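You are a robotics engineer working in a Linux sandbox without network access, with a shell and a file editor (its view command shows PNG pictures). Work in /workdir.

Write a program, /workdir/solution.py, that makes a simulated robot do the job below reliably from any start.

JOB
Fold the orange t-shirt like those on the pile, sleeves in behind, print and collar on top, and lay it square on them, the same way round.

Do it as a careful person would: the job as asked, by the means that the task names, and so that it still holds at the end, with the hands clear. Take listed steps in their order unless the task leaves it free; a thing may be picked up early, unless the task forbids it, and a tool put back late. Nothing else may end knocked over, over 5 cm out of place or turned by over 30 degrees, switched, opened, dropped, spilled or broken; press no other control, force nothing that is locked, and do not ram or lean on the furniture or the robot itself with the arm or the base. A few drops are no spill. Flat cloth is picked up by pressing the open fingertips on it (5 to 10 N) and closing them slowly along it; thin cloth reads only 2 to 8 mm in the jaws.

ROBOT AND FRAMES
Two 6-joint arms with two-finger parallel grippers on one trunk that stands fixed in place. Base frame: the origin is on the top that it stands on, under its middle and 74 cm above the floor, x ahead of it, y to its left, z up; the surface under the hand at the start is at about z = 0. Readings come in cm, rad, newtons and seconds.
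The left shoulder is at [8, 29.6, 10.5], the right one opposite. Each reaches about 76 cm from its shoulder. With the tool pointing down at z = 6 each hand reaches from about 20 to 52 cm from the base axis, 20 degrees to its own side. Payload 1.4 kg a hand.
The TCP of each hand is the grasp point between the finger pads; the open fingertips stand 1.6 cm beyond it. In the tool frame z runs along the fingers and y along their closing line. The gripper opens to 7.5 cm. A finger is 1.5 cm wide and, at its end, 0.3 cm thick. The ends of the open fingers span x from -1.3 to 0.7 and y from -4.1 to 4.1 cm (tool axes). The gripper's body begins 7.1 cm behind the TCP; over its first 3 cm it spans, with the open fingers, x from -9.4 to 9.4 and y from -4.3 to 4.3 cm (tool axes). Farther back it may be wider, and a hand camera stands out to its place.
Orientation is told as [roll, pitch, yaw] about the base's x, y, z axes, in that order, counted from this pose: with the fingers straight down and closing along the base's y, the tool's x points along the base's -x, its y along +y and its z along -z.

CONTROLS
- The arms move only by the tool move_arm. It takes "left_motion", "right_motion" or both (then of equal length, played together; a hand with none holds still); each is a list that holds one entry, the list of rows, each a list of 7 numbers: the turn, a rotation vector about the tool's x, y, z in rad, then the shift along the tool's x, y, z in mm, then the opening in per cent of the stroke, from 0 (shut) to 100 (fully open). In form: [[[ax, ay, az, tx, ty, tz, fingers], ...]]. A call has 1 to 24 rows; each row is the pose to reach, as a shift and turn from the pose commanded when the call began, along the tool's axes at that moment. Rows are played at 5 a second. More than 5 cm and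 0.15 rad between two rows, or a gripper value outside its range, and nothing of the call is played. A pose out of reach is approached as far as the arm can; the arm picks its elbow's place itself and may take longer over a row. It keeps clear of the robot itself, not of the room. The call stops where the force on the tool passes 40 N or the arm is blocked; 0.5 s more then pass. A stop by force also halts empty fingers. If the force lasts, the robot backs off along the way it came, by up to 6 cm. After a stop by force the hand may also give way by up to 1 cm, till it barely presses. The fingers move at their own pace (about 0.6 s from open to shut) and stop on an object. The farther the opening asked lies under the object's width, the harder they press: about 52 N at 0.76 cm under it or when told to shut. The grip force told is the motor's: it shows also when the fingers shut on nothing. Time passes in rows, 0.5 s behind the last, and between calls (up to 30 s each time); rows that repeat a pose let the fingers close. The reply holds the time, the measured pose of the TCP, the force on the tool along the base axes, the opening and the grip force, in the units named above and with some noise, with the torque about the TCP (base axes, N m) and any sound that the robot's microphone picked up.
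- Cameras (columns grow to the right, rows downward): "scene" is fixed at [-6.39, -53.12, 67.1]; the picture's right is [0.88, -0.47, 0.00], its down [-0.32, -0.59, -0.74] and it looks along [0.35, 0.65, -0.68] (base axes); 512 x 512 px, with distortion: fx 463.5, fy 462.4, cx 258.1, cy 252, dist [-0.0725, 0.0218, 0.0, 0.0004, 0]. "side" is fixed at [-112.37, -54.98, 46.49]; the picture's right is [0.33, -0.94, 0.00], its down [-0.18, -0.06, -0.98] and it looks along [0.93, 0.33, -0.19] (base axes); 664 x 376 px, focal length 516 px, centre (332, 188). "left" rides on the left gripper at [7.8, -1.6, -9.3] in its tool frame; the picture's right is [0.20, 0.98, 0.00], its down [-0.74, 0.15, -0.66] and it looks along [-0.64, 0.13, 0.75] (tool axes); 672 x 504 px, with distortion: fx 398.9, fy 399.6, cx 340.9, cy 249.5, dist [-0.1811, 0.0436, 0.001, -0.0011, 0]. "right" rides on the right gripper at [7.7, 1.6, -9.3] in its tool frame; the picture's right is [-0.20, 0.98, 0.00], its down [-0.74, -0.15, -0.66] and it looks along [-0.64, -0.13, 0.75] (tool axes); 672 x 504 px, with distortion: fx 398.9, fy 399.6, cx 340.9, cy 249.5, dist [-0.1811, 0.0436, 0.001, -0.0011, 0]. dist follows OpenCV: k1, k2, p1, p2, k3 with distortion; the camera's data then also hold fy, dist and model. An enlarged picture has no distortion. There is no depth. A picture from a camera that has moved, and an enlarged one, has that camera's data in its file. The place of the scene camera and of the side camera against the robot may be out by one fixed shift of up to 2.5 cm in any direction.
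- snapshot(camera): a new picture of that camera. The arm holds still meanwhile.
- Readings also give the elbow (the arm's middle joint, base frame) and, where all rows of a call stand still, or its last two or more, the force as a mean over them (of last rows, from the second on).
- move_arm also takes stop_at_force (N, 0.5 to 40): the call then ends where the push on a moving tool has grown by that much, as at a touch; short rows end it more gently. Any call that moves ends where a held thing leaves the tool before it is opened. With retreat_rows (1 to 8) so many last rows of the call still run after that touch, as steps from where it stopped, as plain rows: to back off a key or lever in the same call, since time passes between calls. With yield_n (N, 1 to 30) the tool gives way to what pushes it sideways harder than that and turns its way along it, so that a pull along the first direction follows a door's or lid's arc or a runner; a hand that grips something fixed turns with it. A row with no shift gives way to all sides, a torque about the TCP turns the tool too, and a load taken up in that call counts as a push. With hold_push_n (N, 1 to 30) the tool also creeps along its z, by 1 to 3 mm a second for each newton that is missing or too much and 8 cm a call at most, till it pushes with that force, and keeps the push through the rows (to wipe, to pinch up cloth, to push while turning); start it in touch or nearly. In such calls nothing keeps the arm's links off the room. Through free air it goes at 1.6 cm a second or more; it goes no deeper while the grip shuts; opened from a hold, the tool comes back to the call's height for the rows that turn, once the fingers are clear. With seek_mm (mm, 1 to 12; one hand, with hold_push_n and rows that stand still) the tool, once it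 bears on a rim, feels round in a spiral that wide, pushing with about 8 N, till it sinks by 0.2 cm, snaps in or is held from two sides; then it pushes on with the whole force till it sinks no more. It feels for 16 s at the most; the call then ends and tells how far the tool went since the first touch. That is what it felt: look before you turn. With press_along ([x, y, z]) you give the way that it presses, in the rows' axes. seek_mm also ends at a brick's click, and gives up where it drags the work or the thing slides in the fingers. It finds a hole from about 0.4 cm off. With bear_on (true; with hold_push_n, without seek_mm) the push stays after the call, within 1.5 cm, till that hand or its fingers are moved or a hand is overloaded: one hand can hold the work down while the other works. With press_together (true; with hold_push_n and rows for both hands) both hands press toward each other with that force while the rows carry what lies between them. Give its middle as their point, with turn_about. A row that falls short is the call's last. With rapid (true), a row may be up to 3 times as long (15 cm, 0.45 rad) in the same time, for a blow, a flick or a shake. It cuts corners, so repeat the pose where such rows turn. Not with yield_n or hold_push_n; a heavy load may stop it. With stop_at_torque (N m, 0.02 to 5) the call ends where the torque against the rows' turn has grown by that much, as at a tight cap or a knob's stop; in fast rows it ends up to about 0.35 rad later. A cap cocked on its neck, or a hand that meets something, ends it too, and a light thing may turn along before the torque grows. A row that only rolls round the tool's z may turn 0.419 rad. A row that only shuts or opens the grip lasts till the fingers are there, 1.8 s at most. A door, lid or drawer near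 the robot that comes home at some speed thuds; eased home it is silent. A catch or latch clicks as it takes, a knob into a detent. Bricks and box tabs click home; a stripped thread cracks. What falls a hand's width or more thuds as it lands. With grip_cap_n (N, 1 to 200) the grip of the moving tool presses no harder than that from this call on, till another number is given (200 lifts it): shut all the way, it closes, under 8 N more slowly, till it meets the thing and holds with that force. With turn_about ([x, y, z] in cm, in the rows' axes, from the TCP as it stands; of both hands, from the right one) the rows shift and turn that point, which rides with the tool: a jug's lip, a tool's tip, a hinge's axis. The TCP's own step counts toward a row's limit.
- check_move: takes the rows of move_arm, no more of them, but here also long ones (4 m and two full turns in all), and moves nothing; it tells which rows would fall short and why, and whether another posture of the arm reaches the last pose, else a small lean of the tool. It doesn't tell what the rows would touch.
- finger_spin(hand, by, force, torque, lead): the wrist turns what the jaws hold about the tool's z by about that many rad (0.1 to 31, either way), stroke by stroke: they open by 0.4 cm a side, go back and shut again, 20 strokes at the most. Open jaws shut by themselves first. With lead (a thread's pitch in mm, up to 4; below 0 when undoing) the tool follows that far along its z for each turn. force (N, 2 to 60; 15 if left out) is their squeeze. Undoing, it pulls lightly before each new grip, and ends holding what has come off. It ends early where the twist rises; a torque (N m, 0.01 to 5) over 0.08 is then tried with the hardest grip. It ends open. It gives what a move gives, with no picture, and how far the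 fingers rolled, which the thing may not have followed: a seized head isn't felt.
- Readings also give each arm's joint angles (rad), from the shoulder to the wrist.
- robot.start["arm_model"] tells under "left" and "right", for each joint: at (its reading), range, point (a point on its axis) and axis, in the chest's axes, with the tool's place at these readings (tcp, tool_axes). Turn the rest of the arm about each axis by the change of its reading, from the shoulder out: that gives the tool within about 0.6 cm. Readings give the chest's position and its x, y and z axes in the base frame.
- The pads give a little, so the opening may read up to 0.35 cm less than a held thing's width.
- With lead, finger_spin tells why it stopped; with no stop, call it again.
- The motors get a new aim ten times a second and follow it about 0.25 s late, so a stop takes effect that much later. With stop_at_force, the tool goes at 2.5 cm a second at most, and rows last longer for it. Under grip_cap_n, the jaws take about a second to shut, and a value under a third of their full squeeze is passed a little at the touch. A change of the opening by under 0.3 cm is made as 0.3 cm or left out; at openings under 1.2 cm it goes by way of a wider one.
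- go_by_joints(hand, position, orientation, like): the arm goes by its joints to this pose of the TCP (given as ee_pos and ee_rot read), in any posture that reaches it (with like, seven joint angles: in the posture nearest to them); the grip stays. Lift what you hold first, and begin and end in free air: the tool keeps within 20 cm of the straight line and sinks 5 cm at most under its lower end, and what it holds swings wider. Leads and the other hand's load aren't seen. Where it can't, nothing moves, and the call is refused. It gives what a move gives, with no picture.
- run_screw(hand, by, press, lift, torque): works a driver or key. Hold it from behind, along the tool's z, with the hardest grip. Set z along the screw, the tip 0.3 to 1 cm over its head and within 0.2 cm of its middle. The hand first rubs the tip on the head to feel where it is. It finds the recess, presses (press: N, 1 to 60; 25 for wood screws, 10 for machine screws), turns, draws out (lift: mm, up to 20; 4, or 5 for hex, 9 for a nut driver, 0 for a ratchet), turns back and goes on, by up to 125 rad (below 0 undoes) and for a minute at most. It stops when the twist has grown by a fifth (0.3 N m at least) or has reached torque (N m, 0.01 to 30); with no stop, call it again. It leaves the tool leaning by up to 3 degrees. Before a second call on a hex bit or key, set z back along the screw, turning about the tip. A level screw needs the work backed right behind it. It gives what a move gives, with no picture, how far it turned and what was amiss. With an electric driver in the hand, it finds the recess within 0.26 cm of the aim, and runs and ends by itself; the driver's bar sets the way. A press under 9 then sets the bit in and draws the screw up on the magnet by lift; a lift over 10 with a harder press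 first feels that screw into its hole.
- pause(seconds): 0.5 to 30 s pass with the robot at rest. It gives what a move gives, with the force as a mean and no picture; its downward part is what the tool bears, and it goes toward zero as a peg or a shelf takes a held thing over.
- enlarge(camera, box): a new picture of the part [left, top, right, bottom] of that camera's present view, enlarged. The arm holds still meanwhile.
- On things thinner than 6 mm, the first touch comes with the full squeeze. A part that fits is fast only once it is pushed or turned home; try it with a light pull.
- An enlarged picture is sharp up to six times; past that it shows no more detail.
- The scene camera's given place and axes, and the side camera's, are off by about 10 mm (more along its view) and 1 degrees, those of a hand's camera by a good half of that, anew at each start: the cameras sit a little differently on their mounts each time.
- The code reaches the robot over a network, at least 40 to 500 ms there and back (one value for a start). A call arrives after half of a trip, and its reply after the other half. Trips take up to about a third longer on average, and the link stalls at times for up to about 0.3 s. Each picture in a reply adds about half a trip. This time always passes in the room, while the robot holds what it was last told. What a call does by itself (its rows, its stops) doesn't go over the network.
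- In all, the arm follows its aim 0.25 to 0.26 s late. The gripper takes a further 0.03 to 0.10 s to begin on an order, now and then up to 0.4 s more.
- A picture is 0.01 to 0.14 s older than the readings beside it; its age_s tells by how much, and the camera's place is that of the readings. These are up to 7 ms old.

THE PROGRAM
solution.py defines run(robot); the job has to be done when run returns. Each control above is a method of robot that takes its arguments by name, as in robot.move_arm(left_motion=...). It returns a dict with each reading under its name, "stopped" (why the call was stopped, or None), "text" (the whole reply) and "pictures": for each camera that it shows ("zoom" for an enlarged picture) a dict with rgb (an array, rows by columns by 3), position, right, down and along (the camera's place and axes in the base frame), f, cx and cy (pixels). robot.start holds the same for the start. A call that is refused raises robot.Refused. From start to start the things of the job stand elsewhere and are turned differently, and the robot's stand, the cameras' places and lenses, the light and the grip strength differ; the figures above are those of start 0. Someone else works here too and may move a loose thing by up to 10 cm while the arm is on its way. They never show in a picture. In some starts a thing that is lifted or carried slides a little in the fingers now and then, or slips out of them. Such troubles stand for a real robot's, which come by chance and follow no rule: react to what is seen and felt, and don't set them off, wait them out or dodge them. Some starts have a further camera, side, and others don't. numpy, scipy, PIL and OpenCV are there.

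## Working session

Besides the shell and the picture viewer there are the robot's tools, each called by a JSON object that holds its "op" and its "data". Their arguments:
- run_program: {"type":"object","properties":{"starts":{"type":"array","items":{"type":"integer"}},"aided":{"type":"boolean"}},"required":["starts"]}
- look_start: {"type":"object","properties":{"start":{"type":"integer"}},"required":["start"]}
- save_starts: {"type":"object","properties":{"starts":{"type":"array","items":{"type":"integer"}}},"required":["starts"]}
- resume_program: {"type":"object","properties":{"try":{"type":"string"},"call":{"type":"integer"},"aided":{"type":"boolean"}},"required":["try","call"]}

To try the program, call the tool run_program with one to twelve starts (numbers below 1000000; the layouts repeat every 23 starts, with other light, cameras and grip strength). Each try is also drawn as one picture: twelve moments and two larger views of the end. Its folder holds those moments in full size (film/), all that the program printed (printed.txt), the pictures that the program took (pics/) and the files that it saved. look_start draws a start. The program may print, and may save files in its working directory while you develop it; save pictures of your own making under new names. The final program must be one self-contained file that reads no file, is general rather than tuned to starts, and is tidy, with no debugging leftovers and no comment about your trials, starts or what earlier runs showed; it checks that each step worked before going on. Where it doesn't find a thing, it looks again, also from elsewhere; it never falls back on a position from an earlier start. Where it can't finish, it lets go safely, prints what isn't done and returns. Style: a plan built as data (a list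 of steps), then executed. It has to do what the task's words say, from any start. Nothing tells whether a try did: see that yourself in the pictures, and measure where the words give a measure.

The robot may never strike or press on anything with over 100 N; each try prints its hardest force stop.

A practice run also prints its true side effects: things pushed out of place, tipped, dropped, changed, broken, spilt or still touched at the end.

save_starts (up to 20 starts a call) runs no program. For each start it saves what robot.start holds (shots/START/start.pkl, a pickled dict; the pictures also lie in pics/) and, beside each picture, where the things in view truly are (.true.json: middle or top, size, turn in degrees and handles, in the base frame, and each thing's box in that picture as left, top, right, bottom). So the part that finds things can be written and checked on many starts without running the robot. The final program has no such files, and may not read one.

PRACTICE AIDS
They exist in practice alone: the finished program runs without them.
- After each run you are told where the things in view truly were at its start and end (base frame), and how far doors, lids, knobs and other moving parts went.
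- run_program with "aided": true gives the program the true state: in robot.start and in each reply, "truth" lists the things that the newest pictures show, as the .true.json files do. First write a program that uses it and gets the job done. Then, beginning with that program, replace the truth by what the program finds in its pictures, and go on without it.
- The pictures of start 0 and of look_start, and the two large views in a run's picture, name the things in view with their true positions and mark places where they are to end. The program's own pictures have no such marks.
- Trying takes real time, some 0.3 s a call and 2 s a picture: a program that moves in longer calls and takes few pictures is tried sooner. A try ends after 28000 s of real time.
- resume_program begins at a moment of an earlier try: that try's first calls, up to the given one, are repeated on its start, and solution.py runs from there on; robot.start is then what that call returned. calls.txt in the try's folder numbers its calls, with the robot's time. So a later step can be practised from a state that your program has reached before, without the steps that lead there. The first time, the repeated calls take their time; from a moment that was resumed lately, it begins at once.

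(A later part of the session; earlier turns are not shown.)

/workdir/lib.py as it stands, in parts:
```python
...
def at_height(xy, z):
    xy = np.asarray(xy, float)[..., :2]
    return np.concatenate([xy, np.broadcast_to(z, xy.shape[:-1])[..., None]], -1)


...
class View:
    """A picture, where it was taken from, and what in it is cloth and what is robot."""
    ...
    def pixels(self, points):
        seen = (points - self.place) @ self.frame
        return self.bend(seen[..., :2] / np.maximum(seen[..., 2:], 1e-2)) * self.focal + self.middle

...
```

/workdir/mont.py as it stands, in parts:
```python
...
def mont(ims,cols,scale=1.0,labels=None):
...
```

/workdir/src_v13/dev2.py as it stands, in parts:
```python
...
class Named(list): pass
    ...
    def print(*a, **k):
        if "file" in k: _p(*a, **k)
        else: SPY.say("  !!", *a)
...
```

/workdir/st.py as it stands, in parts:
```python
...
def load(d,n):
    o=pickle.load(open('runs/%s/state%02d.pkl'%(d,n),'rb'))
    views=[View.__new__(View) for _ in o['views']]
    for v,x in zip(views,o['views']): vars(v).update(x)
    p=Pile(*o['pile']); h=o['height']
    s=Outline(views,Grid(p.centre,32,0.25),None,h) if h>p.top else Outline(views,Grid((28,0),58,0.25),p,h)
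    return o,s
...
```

{"op": "run_program", "data": {"starts": [518,519,520,521,522,523,524,525,526,527,528]}}

```text
start 518: the program ran to its end; ended at 2959 s after 1713 calls; force stops 0; side effects: none; picture: runs/046_start518/film.png
truly, at the start (base frame, cm): orange t-shirt middle [22.9, 15.1, 2.6], its own corners (two of the hem, then the upper outer ends) [[19.4, 18.7, 0.2], [23.0, 13.6, 2.7], [17.8, 26.6, 0.2], [17.1, 8.5, 0.1]], the middle of its top edge [33.9, 21.2, 0.3], 20% lying open
truly, at the end (base frame, cm): orange t-shirt middle [-18.8, -17.2, 5.4], its own corners (two of the hem, then the upper outer ends) [[-9.8, -21.2, 5.1], [-12.7, -31.8, 2.5], [-24.1, -16.0, 4.6], [-17.0, -23.1, 5.4]], the middle of its top edge [-9.9, -24.0, 4.8], 26% lying open; folded orange t-shirt middle [-18.4, -15.6, 3.1], turned -121.0 degrees; folded orange t-shirt middle [-17.8, -14.8, 1.0], turned -124.0 degrees
ove had to be broken off: a pinch took too little cloth.
After move 33, 0 of 5 steps are done.
After move 34, 0 of 5 steps are done.
After move 35, 0 of 5 steps are done.
After move 36, 0 of 5 steps are done.
After move 37, 0 of 5 steps are done.
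After move 38, 0 of 5 steps are done.
After move 39, 1 of 5 steps are done.
After move 40, 2 of 5 steps are done.
After move 41, 2 of 5 steps are done.
After move 42, 0 of 5 steps are done.
After move 43, 0 of 5 steps are done.
After move 44, 0 of 5 steps are done.
After move 45, 0 of 5 steps are done.
After move 46, 0 of 5 steps are done.
After move 47, 0 of 5 steps are done.
After move 48, 0 of 5 steps are done.
After move 49, 0 of 5 steps are done.
After move 50, 0 of 5 steps are done.
After move 51, 0 of 5 steps are done.
After move 52, 0 of 5 steps are done.
After move 53, 0 of 5 steps are done.
After move 54, 0 of 5 steps are done.
After move 55, 0 of 5 steps are done.
After move 56, 0 of 5 steps are done.
After move 57, 0 of 5 steps are done.
After move 58, 0 of 5 steps are done.
After move 59, 0 of 5 steps are done.
After move 60, 0 of 5 steps are done.
After move 61, 0 of 5 steps are done.
After move 62, 0 of 5 steps are done.
After move 63, 0 of 5 steps are done.
After move 64, 0 of 5 steps are done.
After move 65, 0 of 5 steps are done.
After move 66, 0 of 5 steps are done.
After move 67, 0 of 5 steps are done.
After move 68, 1 of 5 steps are done.
After move 69, 2 of 5 steps are done.
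After move 70, 2 of 5 steps are done.
After move 71, 0 of 5 steps are done.
After move 72, 0 of 5 steps are done.
After move 73, 0 of 5 steps are done.
After move 74, 0 of 5 steps are done.
After move 75, 0 of 5 steps are done.
After move 76, 0 of 5 steps are done.
After move 77, 0 of 5 steps are done.
After move 78, 0 of 5 steps are done.
After move 79, 0 of 5 steps are done.
After move 80, 0 of 5 steps are done.
After move 81, 0 of 5 steps are done.
After move 82, 0 of 5 steps are done.
After move 83, 0 of 5 steps are done.
After move 84, 0 of 5 steps are done.
After move 85, 0 of 5 steps are done.
After move 86, 0 of 5 steps are done.
After move 87, 0 of 5 steps are done.
After move 88, 0 of 5 steps are done.
After move 89, 1 of 5 steps are done.
After move 90, 2 of 5 steps are done.
After move 91, 2 of 5 steps are done.
After move 92, 3 of 5 steps are done.
After move 93, 3 of 5 steps are done.
After move 94, 4 of 5 steps are done.
After move 95, 5 of 5 steps are done.
The shirt is folded and lies square on the pile.

start 519: the program ran to its end; ended at 1572 s after 921 calls; force stops 0; side effects: none; picture: runs/046_start519/film.png
truly, at the start (base frame, cm): orange t-shirt middle [23.3, 4.4, 2.6], its own corners (two of the hem, then the upper outer ends) [[19.3, 7.4, 0.2], [23.6, 2.9, 2.7], [16.4, 15.0, 0.2], [18.6, -3.1, 0.1]], the middle of its top edge [33.1, 12.2, 0.3], 20% lying open; folded orange t-shirt middle [28.7, -25.3, 3.1], turned -63.0 degrees; folded orange t-shirt middle [28.3, -25.1, 1.0], turned -66.0 degrees
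truly, at the end (base frame, cm): orange t-shirt middle [28.5, -25.0, 5.5], its own corners (two of the hem, then the upper outer ends) [[34.9, -13.4, 5.2], [37.2, -22.8, 4.7], [30.6, -20.1, 5.5], [30.7, -24.2, 5.0]], the middle of its top edge [37.6, -18.5, 4.8], 27% lying open; folded orange t-shirt middle [28.7, -25.3, 3.1], turned -63.0 degrees; folded orange t-shirt middle [28.3, -25.1, 1.0], turned -66.0 degrees
After move 1, 0 of 5 steps are done.
After move 2, 0 of 5 steps are done.
After move 3, 0 of 5 steps are done.
After move 4, 0 of 5 steps are done.
After move 5, 1 of 5 steps are done.
After move 6, 2 of 5 steps are done.
After move 7, 0 of 5 steps are done.
After move 8, 0 of 5 steps are done.
After move 9, 0 of 5 steps are done.
After move 10, 0 of 5 steps are done.
After move 11, 0 of 5 steps are done.
After move 12, 0 of 5 steps are done.
After move 13, 0 of 5 steps are done.
After move 14, 0 of 5 steps are done.
After move 15, 1 of 5 steps are done.
After move 16, 2 of 5 steps are done.
After move 17, 2 of 5 steps are done.
After move 18, 0 of 5 steps are done.
After move 19, 0 of 5 steps are done.
After move 20, 0 of 5 steps are done.
After move 21, 0 of 5 steps are done.
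After move 22, 0 of 5 steps are done.
After move 23, 0 of 5 steps are done.
After move 24, 0 of 5 steps are done.
After move 25, 0 of 5 steps are done.
A move had to be broken off: a pinch took too little cloth.
After move 26, 0 of 5 steps are done.
After move 27, 0 of 5 steps are done.
After move 28, 0 of 5 steps are done.
After move 29, 0 of 5 steps are done.
After move 30, 0 of 5 steps are done.
After move 31, 0 of 5 steps are done.
After move 32, 0 of 5 steps are done.
After move 33, 0 of 5 steps are done.
After move 34, 0 of 5 steps are done.
After move 35, 0 of 5 steps are done.
After move 36, 0 of 5 steps are done.
After move 37, 0 of 5 steps are done.
After move 38, 0 of 5 steps are done.
After move 39, 0 of 5 steps are done.
After move 40, 0 of 5 steps are done.
After move 41, 0 of 5 steps are done.
After move 42, 0 of 5 steps are done.
After move 43, 0 of 5 steps are done.
After move 44, 1 of 5 steps are done.
After move 45, 2 of 5 steps are done.
After move 46, 2 of 5 steps are done.
After move 47, 3 of 5 steps are done.
After move 48, 3 of 5 steps are done.
After move 49, 5 of 5 steps are done.
The shirt is folded and lies square on the pile.

start 520: the program ran to its end; ended at 1429 s after 768 calls; force stops 0; side effects: none; picture: runs/046_start520/film.png
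truly, at the start (base frame, cm): orange t-shirt middle [19.1, -10.0, 2.6], its own corners (two of the hem, then the upper outer ends) [[14.2, -9.6, 0.2], [20.2, -11.0, 2.7], [7.7, -4.7, 0.2], [19.2, -18.8, 0.1]], the middle of its top edge [23.3, 1.9, 0.3], 20% lying open; folded orange t-shirt middle [40.6, -37.4, 3.1], turned -64.0 degrees; folded orange t-shirt middle [40.2, -37.1, 1.0], turned -66.0 degrees
truly, at the end (base frame, cm): orange t-shirt middle [39.8, -37.4, 5.6], its own corners (two of the hem, then the upper outer ends) [[49.4, -31.1, 4.7], [51.4, -39.1, 5.2], [36.7, -37.0, 4.6], [42.2, -38.7, 6.0]], the middle of its top edge [50.6, -34.1, 4.8], 26% lying open; folded orange t-shirt middle [40.6, -37.2, 3.1], turned -63.0 degrees; folded orange t-shirt middle [40.2, -37.0, 1.0], turned -66.0 degrees
After move 1, 0 of 5 steps are done.
After move 2, 0 of 5 steps are done.
After move 3, 0 of 5 steps are done.
After move 4, 0 of 5 steps are done.
After move 5, 0 of 5 steps are done.
After move 6, 0 of 5 steps are done.
After move 7, 0 of 5 steps are done.
After move 8, 0 of 5 steps are done.
After move 9, 0 of 5 steps are done.
After move 10, 0 of 5 steps are done.
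After move 11, 0 of 5 steps are done.
After move 12, 0 of 5 steps are done.
After move 13, 0 of 5 steps are done.
After move 14, 0 of 5 steps are done.
After move 15, 0 of 5 steps are done.
After move 16, 0 of 5 steps are done.
After move 17, 0 of 5 steps are done.
A move had to be broken off: a pinch took too little cloth.
After move 18, 0 of 5 steps are done.
A move had to be broken off: a pinch took too little cloth.
After move 19, 0 of 5 steps are done.
After move 20, 0 of 5 steps are done.
After move 21, 0 of 5 steps are done.
After move 22, 0 of 5 steps are done.
After move 23, 0 of 5 steps are done.
After move 24, 0 of 5 steps are done.
After move 25, 0 of 5 steps are done.
After move 26, 0 of 5 steps are done.
After move 27, 0 of 5 steps are done.
After move 28, 0 of 5 steps are done.
After move 29, 0 of 5 steps are done.
After move 30, 0 of 5 steps are done.
After move 31, 0 of 5 steps are done.
After move 32, 0 of 5 steps are done.
After move 33, 0 of 5 steps are done.
After move 34, 0 of 5 steps are done.
After move 35, 0 of 5 steps are done.
After move 36, 1 of 5 steps are done.
After move 37, 2 of 5 steps are done.
After move 38, 2 of 5 steps are done.
After move 39, 3 of 5 steps are done.
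After move 40, 3 of 5 steps are done.
After move 41, 5 of 5 steps are done.
The shirt is folded and lies square on the pile.

start 521: the program ran to its end; ended at 923 s after 559 calls; force stops 0; side effects: none; picture: runs/046_start521/film.png
truly, at the start (base frame, cm): orange t-shirt middle [21.3, 4.1, 2.6], its own corners (two of the hem, then the upper outer ends) [[16.9, 6.4, 0.2], [21.8, 2.7, 2.7], [12.8, 13.5, 0.2], [17.8, -4.0, 0.1]], the middle of its top edge [29.7, 13.4, 0.3], 20% lying open; folded orange t-shirt middle [28.9, -42.5, 3.1], turned -102.0 degrees; folded orange t-shirt middle [28.7, -42.6, 1.0], turned -105.0 degrees
truly, at the end (base frame, cm): orange t-shirt middle [26.8, -42.0, 5.4], its own corners (two of the hem, then the upper outer ends) [[36.5, -41.1, 5.1], [36.7, -51.1, 5.6], [23.3, -40.4, 4.6], [28.5, -46.3, 5.4]], the middle of its top edge [38.3, -45.7, 4.8], 27% lying open; folded orange t-shirt middle [29.2, -42.1, 3.1], turned -101.0 degrees; folded orange t-shirt middle [28.9, -42.3, 1.0], turned -103.0 degrees
After move 1, 0 of 5 steps are done.
After move 2, 0 of 5 steps are done.
After move 3, 0 of 5 steps are done.
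After move 4, 0 of 5 steps are done.
After move 5, 0 of 5 steps are done.
After move 6, 0 of 5 steps are done.
After move 7, 0 of 5 steps are done.
After move 8, 0 of 5 steps are done.
After move 9, 0 of 5 steps are done.
After move 10, 0 of 5 steps are done.
A move had to be broken off: a pinch took too little cloth.
After move 11, 0 of 5 steps are done.
After move 12, 0 of 5 steps are done.
A move had to be broken off: a pinch took too little cloth.
After move 13, 0 of 5 steps are done.
After move 14, 0 of 5 steps are done.
After move 15, 0 of 5 steps are done.
After move 16, 0 of 5 steps are done.
After move 17, 0 of 5 steps are done.
After move 18, 0 of 5 steps are done.
After move 19, 0 of 5 steps are done.
After move 20, 0 of 5 steps are done.
After move 21, 0 of 5 steps are done.
After move 22, 0 of 5 steps are done.
After move 23, 0 of 5 steps are done.
After move 24, 0 of 5 steps are done.
After move 25, 0 of 5 steps are done.
After move 26, 1 of 5 steps are done.
After move 27, 2 of 5 steps are done.
After move 28, 2 of 5 steps are done.
After move 29, 3 of 5 steps are done.
After move 30, 5 of 5 steps are done.
The shirt is folded and lies square on the pile.

start 522: the program ran to its end; ended at 2861 s after 1693 calls; force stops 0; side effects: none; picture: runs/046_start522/film.png
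truly, at the start (base frame, cm): orange t-shirt middle [18.2, -6.1, 2.6], its own corners (two of the hem, then the upper outer ends) [[13.3, -7.2, 0.2], [19.5, -6.8, 2.7], [5.7, -4.4, 0.2], [20.8, -14.5, 0.1]], the middle of its top edge [18.7, 6.4, 0.3], 20% lying open; folded orange t-shirt middle [42.3, -42.5, 3.1], turned -31.0 degrees; folded orange t-shirt middle [41.6, -41.9, 1.0], turned -34.0 degrees
truly, at the end (base frame, cm): orange t-shirt middle [41.1, -42.5, 5.5], its own corners (two of the hem, then the upper outer ends) [[44.7, -30.7, 5.8], [55.0, -37.0, 5.6], [39.7, -44.5, 4.6], [45.9, -45.2, 5.9]], the middle of its top edge [49.1, -34.3, 5.2], 26% lying open; folded orange t-shirt middle [42.3, -42.2, 3.1], turned -30.0 degrees; folded orange t-shirt middle [41.5, -41.6, 1.0], turned -33.0 degrees
ps are done.
After move 39, 0 of 5 steps are done.
After move 40, 0 of 5 steps are done.
After move 41, 0 of 5 steps are done.
After move 42, 1 of 5 steps are done.
After move 43, 2 of 5 steps are done.
After move 44, 2 of 5 steps are done.
After move 45, 0 of 5 steps are done.
After move 46, 0 of 5 steps are done.
After move 47, 0 of 5 steps are done.
After move 48, 0 of 5 steps are done.
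A move had to be broken off: a pinch took too little cloth.
After move 49, 0 of 5 steps are done.
After move 50, 0 of 5 steps are done.
After move 51, 0 of 5 steps are done.
After move 52, 0 of 5 steps are done.
After move 53, 0 of 5 steps are done.
After move 54, 0 of 5 steps are done.
After move 55, 0 of 5 steps are done.
After move 56, 1 of 5 steps are done.
After move 57, 2 of 5 steps are done.
After move 58, 2 of 5 steps are done.
After move 59, 2 of 5 steps are done.
After move 60, 0 of 5 steps are done.
After move 61, 0 of 5 steps are done.
After move 62, 0 of 5 steps are done.
After move 63, 0 of 5 steps are done.
After move 64, 0 of 5 steps are done.
After move 65, 0 of 5 steps are done.
After move 66, 0 of 5 steps are done.
After move 67, 0 of 5 steps are done.
After move 68, 0 of 5 steps are done.
A move had to be broken off: a pinch took too little cloth.
After move 69, 0 of 5 steps are done.
After move 70, 0 of 5 steps are done.
After move 71, 0 of 5 steps are done.
After move 72, 0 of 5 steps are done.
After move 73, 0 of 5 steps are done.
After move 74, 0 of 5 steps are done.
After move 75, 0 of 5 steps are done.
After move 76, 0 of 5 steps are done.
After move 77, 0 of 5 steps are done.
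After move 78, 0 of 5 steps are done.
After move 79, 0 of 5 steps are done.
After move 80, 0 of 5 steps are done.
After move 81, 0 of 5 steps are done.
After move 82, 0 of 5 steps are done.
After move 83, 0 of 5 steps are done.
After move 84, 0 of 5 steps are done.
After move 85, 0 of 5 steps are done.
After move 86, 0 of 5 steps are done.
After move 87, 0 of 5 steps are done.
After move 88, 0 of 5 steps are done.
After move 89, 0 of 5 steps are done.
After move 90, 0 of 5 steps are done.
After move 91, 0 of 5 steps are done.
After move 92, 0 of 5 steps are done.
After move 93, 1 of 5 steps are done.
After move 94, 2 of 5 steps are done.
After move 95, 2 of 5 steps are done.
After move 96, 3 of 5 steps are done.
After move 97, 3 of 5 steps are done.
After move 98, 4 of 5 steps are done.
After move 99, 5 of 5 steps are done.
The shirt is folded and lies square on the pile.

start 523: the program ran to its end; ended at 915 s after 511 calls; force stops 0; side effects: none; picture: runs/046_start523/film.png
truly, at the start (base frame, cm): orange t-shirt middle [19.1, -13.9, 2.6], its own corners (two of the hem, then the upper outer ends) [[14.1, -14.3, 0.2], [20.3, -14.8, 2.7], [6.9, -10.5, 0.2], [20.5, -22.6, 0.1]], the middle of its top edge [21.3, -1.5, 0.3], 20% lying open; folded orange t-shirt middle [52.3, -37.1, 3.1], turned -30.0 degrees; folded orange t-shirt middle [51.6, -36.5, 1.0], turned -33.0 degrees
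truly, at the end (base frame, cm): orange t-shirt middle [52.3, -37.6, 5.3], its own corners (two of the hem, then the upper outer ends) [[56.3, -24.7, 5.1], [62.5, -30.6, 5.5], [51.8, -37.1, 4.7], [54.6, -36.2, 6.0]], the middle of its top edge [56.4, -28.2, 5.0], 30% lying open; folded orange t-shirt middle [52.3, -37.0, 3.1], turned -30.0 degrees; folded orange t-shirt middle [51.5, -36.4, 1.0], turned -33.0 degrees
After move 1, 0 of 5 steps are done.
After move 2, 0 of 5 steps are done.
After move 3, 0 of 5 steps are done.
After move 4, 0 of 5 steps are done.
After move 5, 0 of 5 steps are done.
After move 6, 0 of 5 steps are done.
After move 7, 0 of 5 steps are done.
After move 8, 0 of 5 steps are done.
After move 9, 0 of 5 steps are done.
After move 10, 0 of 5 steps are done.
After move 11, 0 of 5 steps are done.
After move 12, 1 of 5 steps are done.
After move 13, 2 of 5 steps are done.
After move 14, 2 of 5 steps are done.
After move 15, 0 of 5 steps are done.
After move 16, 0 of 5 steps are done.
After move 17, 0 of 5 steps are done.
After move 18, 0 of 5 steps are done.
After move 19, 0 of 5 steps are done.
After move 20, 1 of 5 steps are done.
After move 21, 2 of 5 steps are done.
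After move 22, 2 of 5 steps are done.
After move 23, 3 of 5 steps are done.
After move 24, 3 of 5 steps are done.
After move 25, 4 of 5 steps are done.
After move 26, 5 of 5 steps are done.
The shirt is folded and lies square on the pile.

start 524: the program ran to its end; ended at 1288 s after 827 calls; force stops 0; side effects: none; picture: runs/046_start524/film.png
truly, at the start (base frame, cm): orange t-shirt middle [20.2, -7.0, 2.6], its own corners (two of the hem, then the upper outer ends) [[15.3, -7.3, 0.2], [21.4, -7.9, 2.7], [8.1, -3.4, 0.2], [21.6, -15.7, 0.1]], the middle of its top edge [22.6, 5.4, 0.3], 20% lying open; folded orange t-shirt middle [40.6, -39.7, 3.1], turned -18.0 degrees; folded orange t-shirt middle [40.2, -39.7, 1.0], turned -21.0 degrees
truly, at the end (base frame, cm): orange t-shirt middle [40.5, -40.2, 5.5], its own corners (two of the hem, then the upper outer ends) [[40.8, -27.5, 4.7], [53.2, -32.2, 5.4], [40.2, -39.8, 5.3], [42.9, -41.6, 5.8]], the middle of its top edge [44.2, -30.1, 5.2], 27% lying open; folded orange t-shirt middle [40.6, -39.6, 3.1], turned -18.0 degrees; folded orange t-shirt middle [40.1, -39.6, 1.0], turned -20.0 degrees
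After move 1, 0 of 5 steps are done.
After move 2, 0 of 5 steps are done.
After move 3, 0 of 5 steps are done.
After move 4, 0 of 5 steps are done.
After move 5, 0 of 5 steps are done.
After move 6, 0 of 5 steps are done.
After move 7, 0 of 5 steps are done.
After move 8, 0 of 5 steps are done.
After move 9, 0 of 5 steps are done.
After move 10, 0 of 5 steps are done.
A move had to be broken off: a pinch took too little cloth.
After move 11, 0 of 5 steps are done.
After move 12, 0 of 5 steps are done.
After move 13, 0 of 5 steps are done.
A move had to be broken off: a pinch took too little cloth.
After move 14, 0 of 5 steps are done.
After move 15, 0 of 5 steps are done.
After move 16, 0 of 5 steps are done.
After move 17, 0 of 5 steps are done.
After move 18, 0 of 5 steps are done.
After move 19, 1 of 5 steps are done.
After move 20, 2 of 5 steps are done.
After move 21, 0 of 5 steps are done.
After move 22, 0 of 5 steps are done.
After move 23, 0 of 5 steps are done.
After move 24, 0 of 5 steps are done.
After move 25, 0 of 5 steps are done.
After move 26, 0 of 5 steps are done.
After move 27, 0 of 5 steps are done.
After move 28, 0 of 5 steps are done.
After move 29, 0 of 5 steps are done.
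After move 30, 0 of 5 steps are done.
After move 31, 0 of 5 steps are done.
After move 32, 0 of 5 steps are done.
After move 33, 0 of 5 steps are done.
After move 34, 0 of 5 steps are done.
After move 35, 0 of 5 steps are done.
After move 36, 1 of 5 steps are done.
After move 37, 2 of 5 steps are done.
After move 38, 2 of 5 steps are done.
After move 39, 3 of 5 steps are done.
After move 40, 3 of 5 steps are done.
After move 41, 4 of 5 steps are done.
After move 42, 5 of 5 steps are done.
The shirt is folded and lies square on the pile.

start 525: the program ran to its end; ended at 559 s after 382 calls; force stops 0; side effects: none; picture: runs/046_start525/film.png
truly, at the start (base frame, cm): orange t-shirt middle [19.6, -1.5, 2.6], its own corners (two of the hem, then the upper outer ends) [[15.1, 0.8, 0.2], [20.2, -2.9, 2.7], [11.0, 7.8, 0.2], [16.2, -9.6, 0.1]], the middle of its top edge [27.9, 7.9, 0.3], 19% lying open; folded orange t-shirt middle [26.3, -36.9, 3.1], turned -84.0 degrees; folded orange t-shirt middle [26.4, -36.2, 1.0], turned -87.0 degrees
truly, at the end (base frame, cm): orange t-shirt middle [25.3, -36.8, 5.5], its own corners (two of the hem, then the upper outer ends) [[34.8, -37.0, 5.8], [37.5, -42.2, 5.7], [25.3, -37.2, 4.6], [27.5, -41.1, 5.3]], the middle of its top edge [36.0, -36.7, 5.8], 25% lying open; folded orange t-shirt middle [26.4, -36.9, 3.1], turned -84.0 degrees; folded orange t-shirt middle [26.4, -36.2, 1.0], turned -87.0 degrees
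After move 1, 0 of 5 steps are done.
After move 2, 0 of 5 steps are done.
A move had to be broken off: a pinch took too little cloth.
After move 3, 0 of 5 steps are done.
After move 4, 0 of 5 steps are done.
After move 5, 0 of 5 steps are done.
After move 6, 0 of 5 steps are done.
After move 7, 0 of 5 steps are done.
After move 8, 0 of 5 steps are done.
After move 9, 0 of 5 steps are done.
After move 10, 1 of 5 steps are done.
After move 11, 2 of 5 steps are done.
After move 12, 2 of 5 steps are done.
After move 13, 3 of 5 steps are done.
A move had to be broken off: a pinch took too little cloth.
After move 14, 3 of 5 steps are done.
After move 15, 3 of 5 steps are done.
After move 16, 4 of 5 steps are done.
After move 17, 5 of 5 steps are done.
The shirt is folded and lies square on the pile.

start 526: the program ran to its end; ended at 1094 s after 569 calls; force stops 0; side effects: none; picture: runs/046_start526/film.png
truly, at the start (base frame, cm): orange t-shirt middle [17.4, -6.0, 2.6], its own corners (two of the hem, then the upper outer ends) [[12.9, -8.0, 0.2], [18.9, -6.4, 2.7], [4.9, -6.8, 0.2], [21.6, -13.8, 0.1]], the middle of its top edge [15.5, 6.4, 0.3], 20% lying open; folded orange t-shirt middle [48.8, -43.2, 3.1], turned -65.0 degrees; folded orange t-shirt middle [48.3, -42.9, 1.0], turned -67.0 degrees
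truly, at the end (base frame, cm): orange t-shirt middle [48.5, -43.1, 5.4], its own corners (two of the hem, then the upper outer ends) [[57.5, -35.6, 4.7], [61.0, -44.2, 5.2], [48.1, -44.0, 4.9], [52.7, -44.4, 6.0]], the middle of its top edge [59.6, -39.4, 4.9], 27% lying open; folded orange t-shirt middle [48.8, -43.2, 3.1], turned -65.0 degrees; folded orange t-shirt middle [48.3, -42.9, 1.0], turned -67.0 degrees
After move 1, 0 of 5 steps are done.
After move 2, 0 of 5 steps are done.
After move 3, 0 of 5 steps are done.
After move 4, 0 of 5 steps are done.
After move 5, 0 of 5 steps are done.
After move 6, 0 of 5 steps are done.
After move 7, 1 of 5 steps are done.
After move 8, 2 of 5 steps are done.
After move 9, 2 of 5 steps are done.
After move 10, 0 of 5 steps are done.
After move 11, 0 of 5 steps are done.
After move 12, 0 of 5 steps are done.
After move 13, 0 of 5 steps are done.
After move 14, 0 of 5 steps are done.
After move 15, 0 of 5 steps are done.
After move 16, 0 of 5 steps are done.
After move 17, 0 of 5 steps are done.
After move 18, 0 of 5 steps are done.
After move 19, 0 of 5 steps are done.
After move 20, 0 of 5 steps are done.
After move 21, 0 of 5 steps are done.
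After move 22, 0 of 5 steps are done.
After move 23, 0 of 5 steps are done.
After move 24, 0 of 5 steps are done.
After move 25, 1 of 5 steps are done.
After move 26, 2 of 5 steps are done.
After move 27, 2 of 5 steps are done.
After move 28, 3 of 5 steps are done.
After move 29, 3 of 5 steps are done.
After move 30, 4 of 5 steps are done.
After move 31, 5 of 5 steps are done.
The shirt is folded and lies square on the pile.

start 527: the program ran to its end; ended at 2621 s after 1258 calls; force stops 0; side effects: none; picture: runs/046_start527/film.png
truly, at the start (base frame, cm): orange t-shirt middle [21.0, 18.4, 2.6], its own corners (two of the hem, then the upper outer ends) [[18.3, 22.5, 0.2], [20.8, 16.8, 2.7], [18.2, 30.6, 0.2], [14.0, 13.0, 0.1]], the middle of its top edge [32.9, 22.3, 0.3], 20% lying open
truly, at the end (base frame, cm): orange t-shirt middle [-15.3, -17.6, 5.8], its own corners (two of the hem, then the upper outer ends) [[-3.4, -19.3, 4.8], [-10.3, -25.7, 5.3], [-12.1, -15.5, 7.0], [-16.4, -12.1, 5.3]], the middle of its top edge [-5.5, -21.8, 4.6], 24% lying open; folded orange t-shirt middle [-15.2, -16.7, 3.1], turned -122.0 degrees; folded orange t-shirt middle [-14.6, -16.0, 1.0], turned -124.0 degrees
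 move 6, 2 of 5 steps are done.
After move 7, 2 of 5 steps are done.
After move 8, 3 of 5 steps are done.
After move 9, 3 of 5 steps are done.
After move 10, 3 of 5 steps are done.
After move 11, 3 of 5 steps are done.
A move had to be broken off: a pinch took too little cloth.
After move 12, 0 of 5 steps are done.
After move 13, 0 of 5 steps are done.
After move 14, 0 of 5 steps are done.
After move 15, 0 of 5 steps are done.
After move 16, 0 of 5 steps are done.
After move 17, 0 of 5 steps are done.
After move 18, 0 of 5 steps are done.
After move 19, 0 of 5 steps are done.
After move 20, 0 of 5 steps are done.
After move 21, 0 of 5 steps are done.
After move 22, 0 of 5 steps are done.
After move 23, 0 of 5 steps are done.
After move 24, 0 of 5 steps are done.
After move 25, 0 of 5 steps are done.
After move 26, 0 of 5 steps are done.
After move 27, 0 of 5 steps are done.
After move 28, 1 of 5 steps are done.
After move 29, 2 of 5 steps are done.
After move 30, 2 of 5 steps are done.
After move 31, 3 of 5 steps are done.
After move 32, 0 of 5 steps are done.
After move 33, 0 of 5 steps are done.
After move 34, 0 of 5 steps are done.
After move 35, 0 of 5 steps are done.
A move had to be broken off: a pinch took too little cloth.
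After move 36, 0 of 5 steps are done.
After move 37, 0 of 5 steps are done.
After move 38, 0 of 5 steps are done.
After move 39, 0 of 5 steps are done.
After move 40, 0 of 5 steps are done.
After move 41, 0 of 5 steps are done.
After move 42, 0 of 5 steps are done.
After move 43, 0 of 5 steps are done.
After move 44, 0 of 5 steps are done.
After move 45, 0 of 5 steps are done.
After move 46, 0 of 5 steps are done.
A move had to be broken off: a pinch took too little cloth.
After move 47, 0 of 5 steps are done.
After move 48, 0 of 5 steps are done.
After move 49, 0 of 5 steps are done.
After move 50, 0 of 5 steps are done.
After move 51, 0 of 5 steps are done.
After move 52, 0 of 5 steps are done.
After move 53, 0 of 5 steps are done.
After move 54, 0 of 5 steps are done.
After move 55, 0 of 5 steps are done.
After move 56, 0 of 5 steps are done.
After move 57, 1 of 5 steps are done.
After move 58, 2 of 5 steps are done.
After move 59, 2 of 5 steps are done.
After move 60, 3 of 5 steps are done.
After move 61, 3 of 5 steps are done.
After move 62, 3 of 5 steps are done.
After move 63, 3 of 5 steps are done.
After move 64, 4 of 5 steps are done.
After move 65, 5 of 5 steps are done.
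The shirt is folded and lies square on the pile.

start 528: the program ran to its end; ended at 821 s after 501 calls; force stops 0; side effects: none; picture: runs/046_start528/film.png
truly, at the start (base frame, cm): orange t-shirt middle [21.9, -9.3, 2.6], its own corners (two of the hem, then the upper outer ends) [[16.9, -9.0, 0.2], [23.0, -10.4, 2.7], [10.4, -4.2, 0.2], [22.0, -18.2, 0.1]], the middle of its top edge [25.8, 2.6, 0.3], 20% lying open; folded orange t-shirt middle [39.1, -35.3, 3.1], turned -43.0 degrees; folded orange t-shirt middle [38.6, -35.1, 1.0], turned -45.0 degrees
truly, at the end (base frame, cm): orange t-shirt middle [37.8, -35.6, 5.4], its own corners (two of the hem, then the upper outer ends) [[42.2, -22.3, 6.2], [47.9, -29.5, 4.7], [39.8, -30.2, 4.7], [32.8, -39.4, 4.8]], the middle of its top edge [45.1, -26.7, 4.8], 27% lying open; folded orange t-shirt middle [39.0, -35.2, 3.1], turned -42.0 degrees; folded orange t-shirt middle [38.6, -35.0, 1.0], turned -45.0 degrees
After move 1, 0 of 5 steps are done.
After move 2, 0 of 5 steps are done.
A move had to be broken off: a pinch took too little cloth.
After move 3, 0 of 5 steps are done.
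After move 4, 0 of 5 steps are done.
A move had to be broken off: a pinch took too little cloth.
After move 5, 0 of 5 steps are done.
After move 6, 0 of 5 steps are done.
After move 7, 0 of 5 steps are done.
After move 8, 0 of 5 steps are done.
After move 9, 1 of 5 steps are done.
After move 10, 2 of 5 steps are done.
After move 11, 2 of 5 steps are done.
After move 12, 0 of 5 steps are done.
After move 13, 0 of 5 steps are done.
After move 14, 0 of 5 steps are done.
After move 15, 0 of 5 steps are done.
After move 16, 0 of 5 steps are done.
After move 17, 0 of 5 steps are done.
After move 18, 0 of 5 steps are done.
After move 19, 1 of 5 steps are done.
After move 20, 2 of 5 steps are done.
After move 21, 2 of 5 steps are done.
After move 22, 2 of 5 steps are done.
After move 23, 3 of 5 steps are done.
After move 24, 3 of 5 steps are done.
After move 25, 5 of 5 steps are done.
The shirt is folded and lies square on the pile.
```

```bash
cd /workdir && ls runs/046_start518 runs/046_start518/film && ls runs/046_start518/pics | tail -8 && cat mont.py && cat runs/046_start518/pics/$(ls runs/046_start518/pics | grep json | tail -1); grep -h "broken off" runs/046_*/printed.txt | sort | uniq -c; tail -5 runs/046_start518/calls.txt | cut -c1-300
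```

```text
runs/046_start518:
calls.txt
film
film.png
pics
printed.txt
solution.py

runs/046_start518/film:
00_0s.png
01_65s.png
02_158s.png
03_253s.png
04_493s.png
05_756s.png
06_1034s.png
07_1415s.png
08_1935s.png
09_2264s.png
10_2642s.png
11_2959s.png
992_right.json
992_right.png
995_left.json
995_left.png
996_right.json
996_right.png
999_left.json
999_left.png
import cv2,numpy as np,sys
def mont(ims,cols,scale=1.0,labels=None):
    ims=[cv2.resize(i,None,fx=scale,fy=scale,interpolation=cv2.INTER_AREA) for i in ims]
    h=max(i.shape[0] for i in ims);w=max(i.shape[1] for i in ims)
    rows=(len(ims)+cols-1)//cols
    M=np.zeros((rows*h,cols*w,3),np.uint8)
    for k,i in enumerate(ims):
        if i.ndim==2:i=cv2.cvtColor(i,cv2.COLOR_GRAY2BGR)
        r,c=divmod(k,cols);M[r*h:r*h+i.shape[0],c*w:c*w+i.shape[1]]=i
        if labels: cv2.putText(M,str(labels[k]),(c*w+3,r*h+14),0,0.45,(0,255,255),1,cv2.LINE_AA)
    return M
if __name__=='__main__':
    out,cols,scale=sys.argv[1],int(sys.argv[2]),float(sys.argv[3])
    f=sys.argv[4:]
    cv2.imwrite(out,mont([cv2.imread(x) for x in f],cols,scale,['/'.join(x.split('/')[-3:]).replace('/pics','').replace('.png','') for x in f]))
{"position": [3.16, 7.51, 39.5], "right": [-0.2552, 0.7709, -0.5835], "down": [0.9165, 0.3852, 0.1082], "along": [0.3082, -0.5072, -0.8049], "f": 398.9, "cx": 340.9, "cy": 249.5, "fy": 399.6, "dist": [-0.1811, 0.0436, 0.001, -0.0011, 0], "model": "radial", "age_s": 0.038}     20 A move had to be broken off: a pinch took too little cloth.
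1709 2952.3 s pause
1710 2952.4 s snapshot
1711 2957.4 s move_arm
1712 2958.7 s pause
1713 2958.9 s snapshot
```

View /workdir/runs/046_start518/film.png

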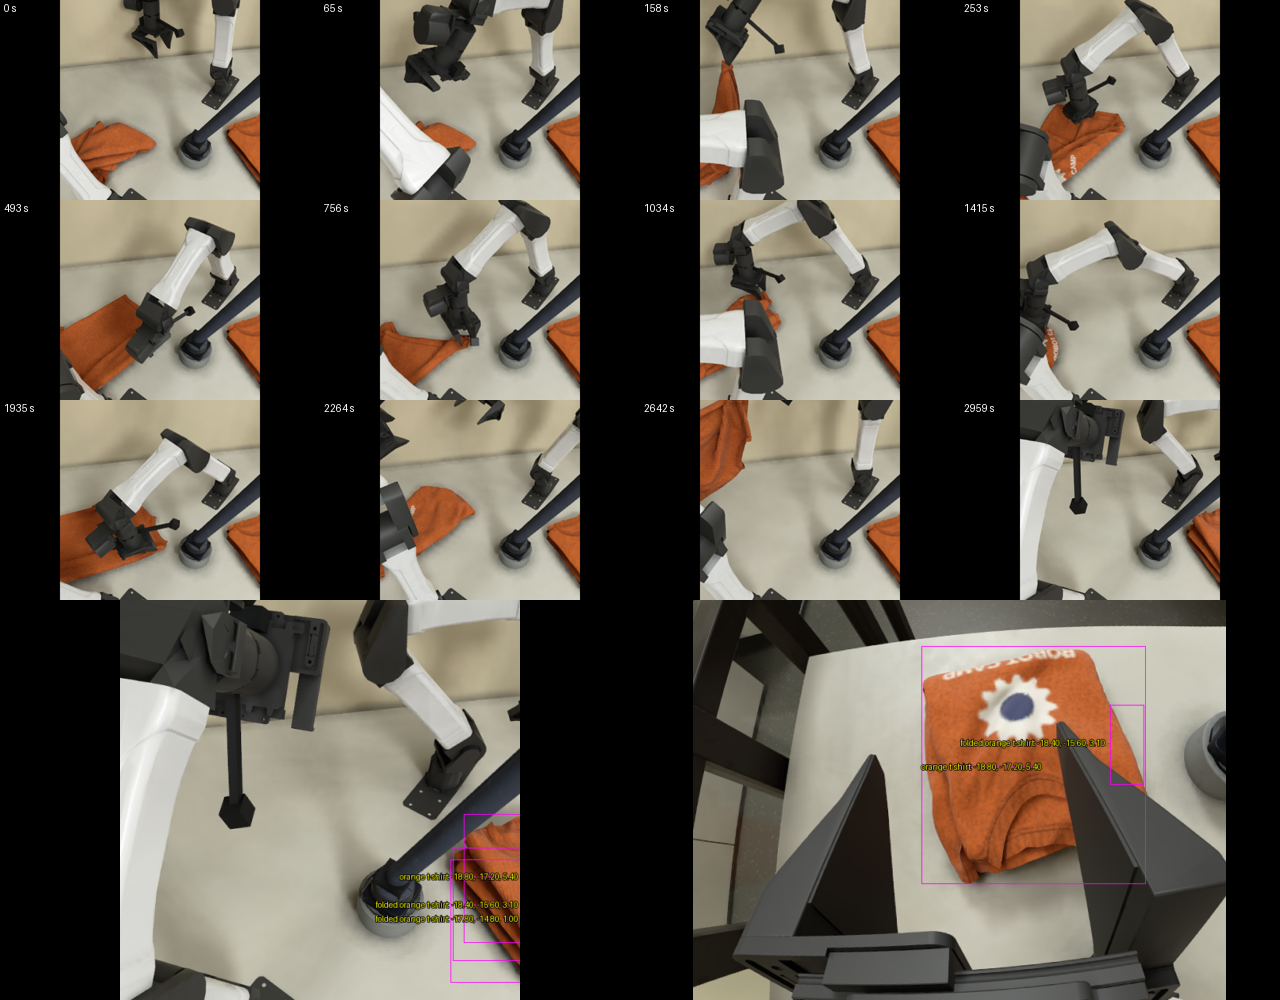

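```bash
cd /workdir && export OMP_NUM_THREADS=1 && cat > end46.py <<'EOF'
import numpy as np
np.set_printoptions(precision=1,suppress=True,linewidth=200)
E={
518:([-18.8,-17.2,5.4],[[-9.8,-21.2,5.1],[-12.7,-31.8,2.5],[-24.1,-16.0,4.6],[-17.0,-23.1,5.4]],[-9.9,-24.0,4.8],[-18.4,-15.6],-121),
519:([28.5,-25.0,5.5],[[34.9,-13.4,5.2],[37.2,-22.8,4.7],[30.6,-20.1,5.5],[30.7,-24.2,5.0]],[37.6,-18.5,4.8],[28.7,-25.3],-63),
520:([39.8,-37.4,5.6],[[49.4,-31.1,4.7],[51.4,-39.1,5.2],[36.7,-37.0,4.6],[42.2,-38.7,6.0]],[50.6,-34.1,4.8],[40.6,-37.2],-63),
521:([26.8,-42.0,5.4],[[36.5,-41.1,5.1],[36.7,-51.1,5.6],[23.3,-40.4,4.6],[28.5,-46.3,5.4]],[38.3,-45.7,4.8],[29.2,-42.1],-101),
522:([41.1,-42.5,5.5],[[44.7,-30.7,5.8],[55.0,-37.0,5.6],[39.7,-44.5,4.6],[45.9,-45.2,5.9]],[49.1,-34.3,5.2],[42.3,-42.2],-30),
523:([52.3,-37.6,5.3],[[56.3,-24.7,5.1],[62.5,-30.6,5.5],[51.8,-37.1,4.7],[54.6,-36.2,6.0]],[56.4,-28.2,5.0],[52.3,-37.0],-30),
524:([40.5,-40.2,5.5],[[40.8,-27.5,4.7],[53.2,-32.2,5.4],[40.2,-39.8,5.3],[42.9,-41.6,5.8]],[44.2,-30.1,5.2],[40.6,-39.6],-18),
525:([25.3,-36.8,5.5],[[34.8,-37.0,5.8],[37.5,-42.2,5.7],[25.3,-37.2,4.6],[27.5,-41.1,5.3]],[36.0,-36.7,5.8],[26.4,-36.9],-84),
526:([48.5,-43.1,5.4],[[57.5,-35.6,4.7],[61.0,-44.2,5.2],[48.1,-44.0,4.9],[52.7,-44.4,6.0]],[59.6,-39.4,4.9],[48.8,-43.2],-65),
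527:([-15.3,-17.6,5.8],[[-3.4,-19.3,4.8],[-10.3,-25.7,5.3],[-12.1,-15.5,7.0],[-16.4,-12.1,5.3]],[-5.5,-21.8,4.6],[-15.2,-16.7],-122),
528:([37.8,-35.6,5.4],[[42.2,-22.3,6.2],[47.9,-29.5,4.7],[39.8,-30.2,4.7],[32.8,-39.4,4.8]],[45.1,-26.7,4.8],[39.0,-35.2],-42)}
if __name__=='__main__':
  for s,(m,c,n,p,y) in E.items():
    a=np.radians(y+np.array([0,90])); ax=np.c_[np.cos(a),np.sin(a)]; L=lambda v:(np.array(v)[...,:2]-p)@ax.T
    print(s,'mid',L(m),'hem',*L(c)[:2],'sleeves',*L(c)[2:],'neck',L(n))
EOF
python end46.py; cat > fin.py <<'EOF'
import sys,glob,json,cv2,numpy as np,lib as S,os
from mont import mont
from end46 import E
ims=[];lab=[]
for s in map(int,sys.argv[1:]):
    d=glob.glob('runs/04[6-9]_start%d'%s)[0]; fs=sorted(glob.glob(d+'/pics/*.png'),key=lambda f:int(os.path.basename(f).split('_')[0]))[-3:]
    m,c,n,p,y=E[s]; a=np.radians(y+np.array([0,90])); ax=np.c_[np.cos(a),np.sin(a)]
    for f in fs:
        j=json.load(open(f[:-3]+'json')); j['rgb']=cv2.imread(f); v=S.View(j,'x',None)
        u=np.arange(-20,20,0.1); G=np.stack(np.meshgrid(u,-u),-1); P=G@ax+p
        px=v.pixels(S.at_height(P,5.5)).astype(np.float32); im=cv2.remap(v.rgb,px,None,cv2.INTER_CUBIC)
        ims.append(im); lab.append('%d %s'%(s,os.path.basename(f)))
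cv2.imwrite('v/m.png',mont(ims,3,1.0,lab))
EOF
rm -f v/m.png; python fin.py 518 519 520 521
```

```text
518 mid [1.6 0.5] hem [ 0.4 10.3] [11.  13.2] sleeves [ 3.3 -4.7] [5.7 5.1] neck [ 2.8 11.6]
519 mid [-0.4 -0. ] hem [-7.8 10.9] [1.6 8.7] sleeves [-3.8  4.1] [-0.1  2.3] neck [-2. 11.]
520 mid [-0.2 -0.8] hem [-1.4 10.6] [6.6 8.8] sleeves [-1.9 -3.4] [2.1 0.7] neck [ 1.8 10.3]
521 mid [ 0.4 -2.4] hem [-2.4  7. ] [7.4 9.1] sleeves [-0.5 -6.1] [4.3 0.1] neck [1.8 9.6]
522 mid [-0.9 -0.9] hem [-3.7 11.2] [ 8.4 10.9] sleeves [-1.1 -3.3] [ 4.6 -0.8] neck [ 1.9 10.2]
523 mid [ 0.3 -0.5] hem [-2.7 12.7] [ 5.6 10.6] sleeves [-0.4 -0.3] [1.6 1.8] neck [-0.8  9.7]
524 mid [ 0.1 -0.6] hem [-3.5 11.6] [ 9.7 10.9] sleeves [-0.3 -0.3] [ 2.8 -1.2] neck [ 0.5 10.1]
525 mid [-0.2 -1.1] hem [1.  8.3] [ 6.4 10.5] sleeves [ 0.2 -1.1] [4.3 0.7] neck [0.8 9.6]
526 mid [-0.2 -0.2] hem [-3.2 11.1] [ 6.1 10.6] sleeves [ 0.4 -1. ] [2.7 3. ] neck [ 1.1 11.4]
527 mid [0.8 0.4] hem [-4.  11.4] [5.  8.9] sleeves [-2.7  2. ] [-3.3 -3.5] neck [-0.8 10.9]
528 mid [-0.6 -1.1] hem [-6.3 11.7] [ 2.8 10.2] sleeves [-2.8  4.3] [-1.8 -7.3] neck [-1.2 10.4]
```

View /workdir/v/m.png

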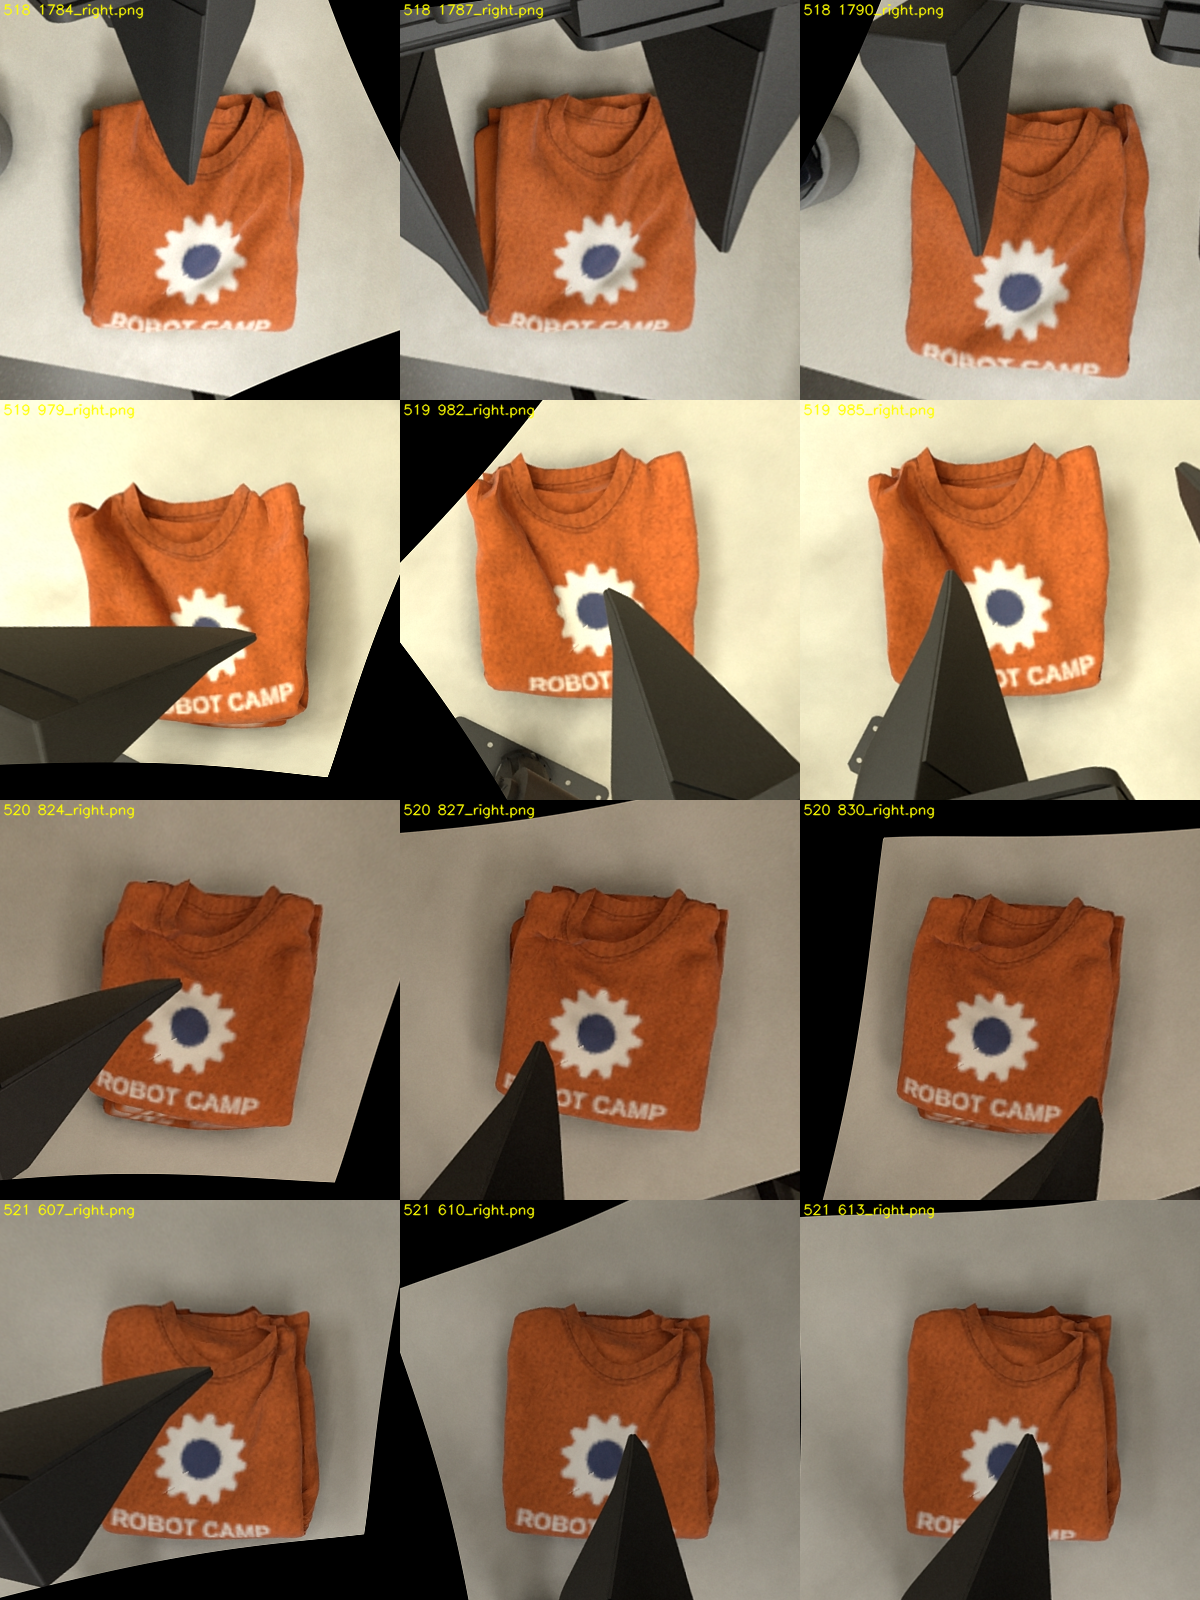

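```bash
cd /workdir && export OMP_NUM_THREADS=1; rm -f v/m.png; python fin.py 522 523 524 525; cp v/m.png v/m_a.png; python fin.py 526 527 528; cp v/m.png v/m_b.png
```

```text
(no output)
```

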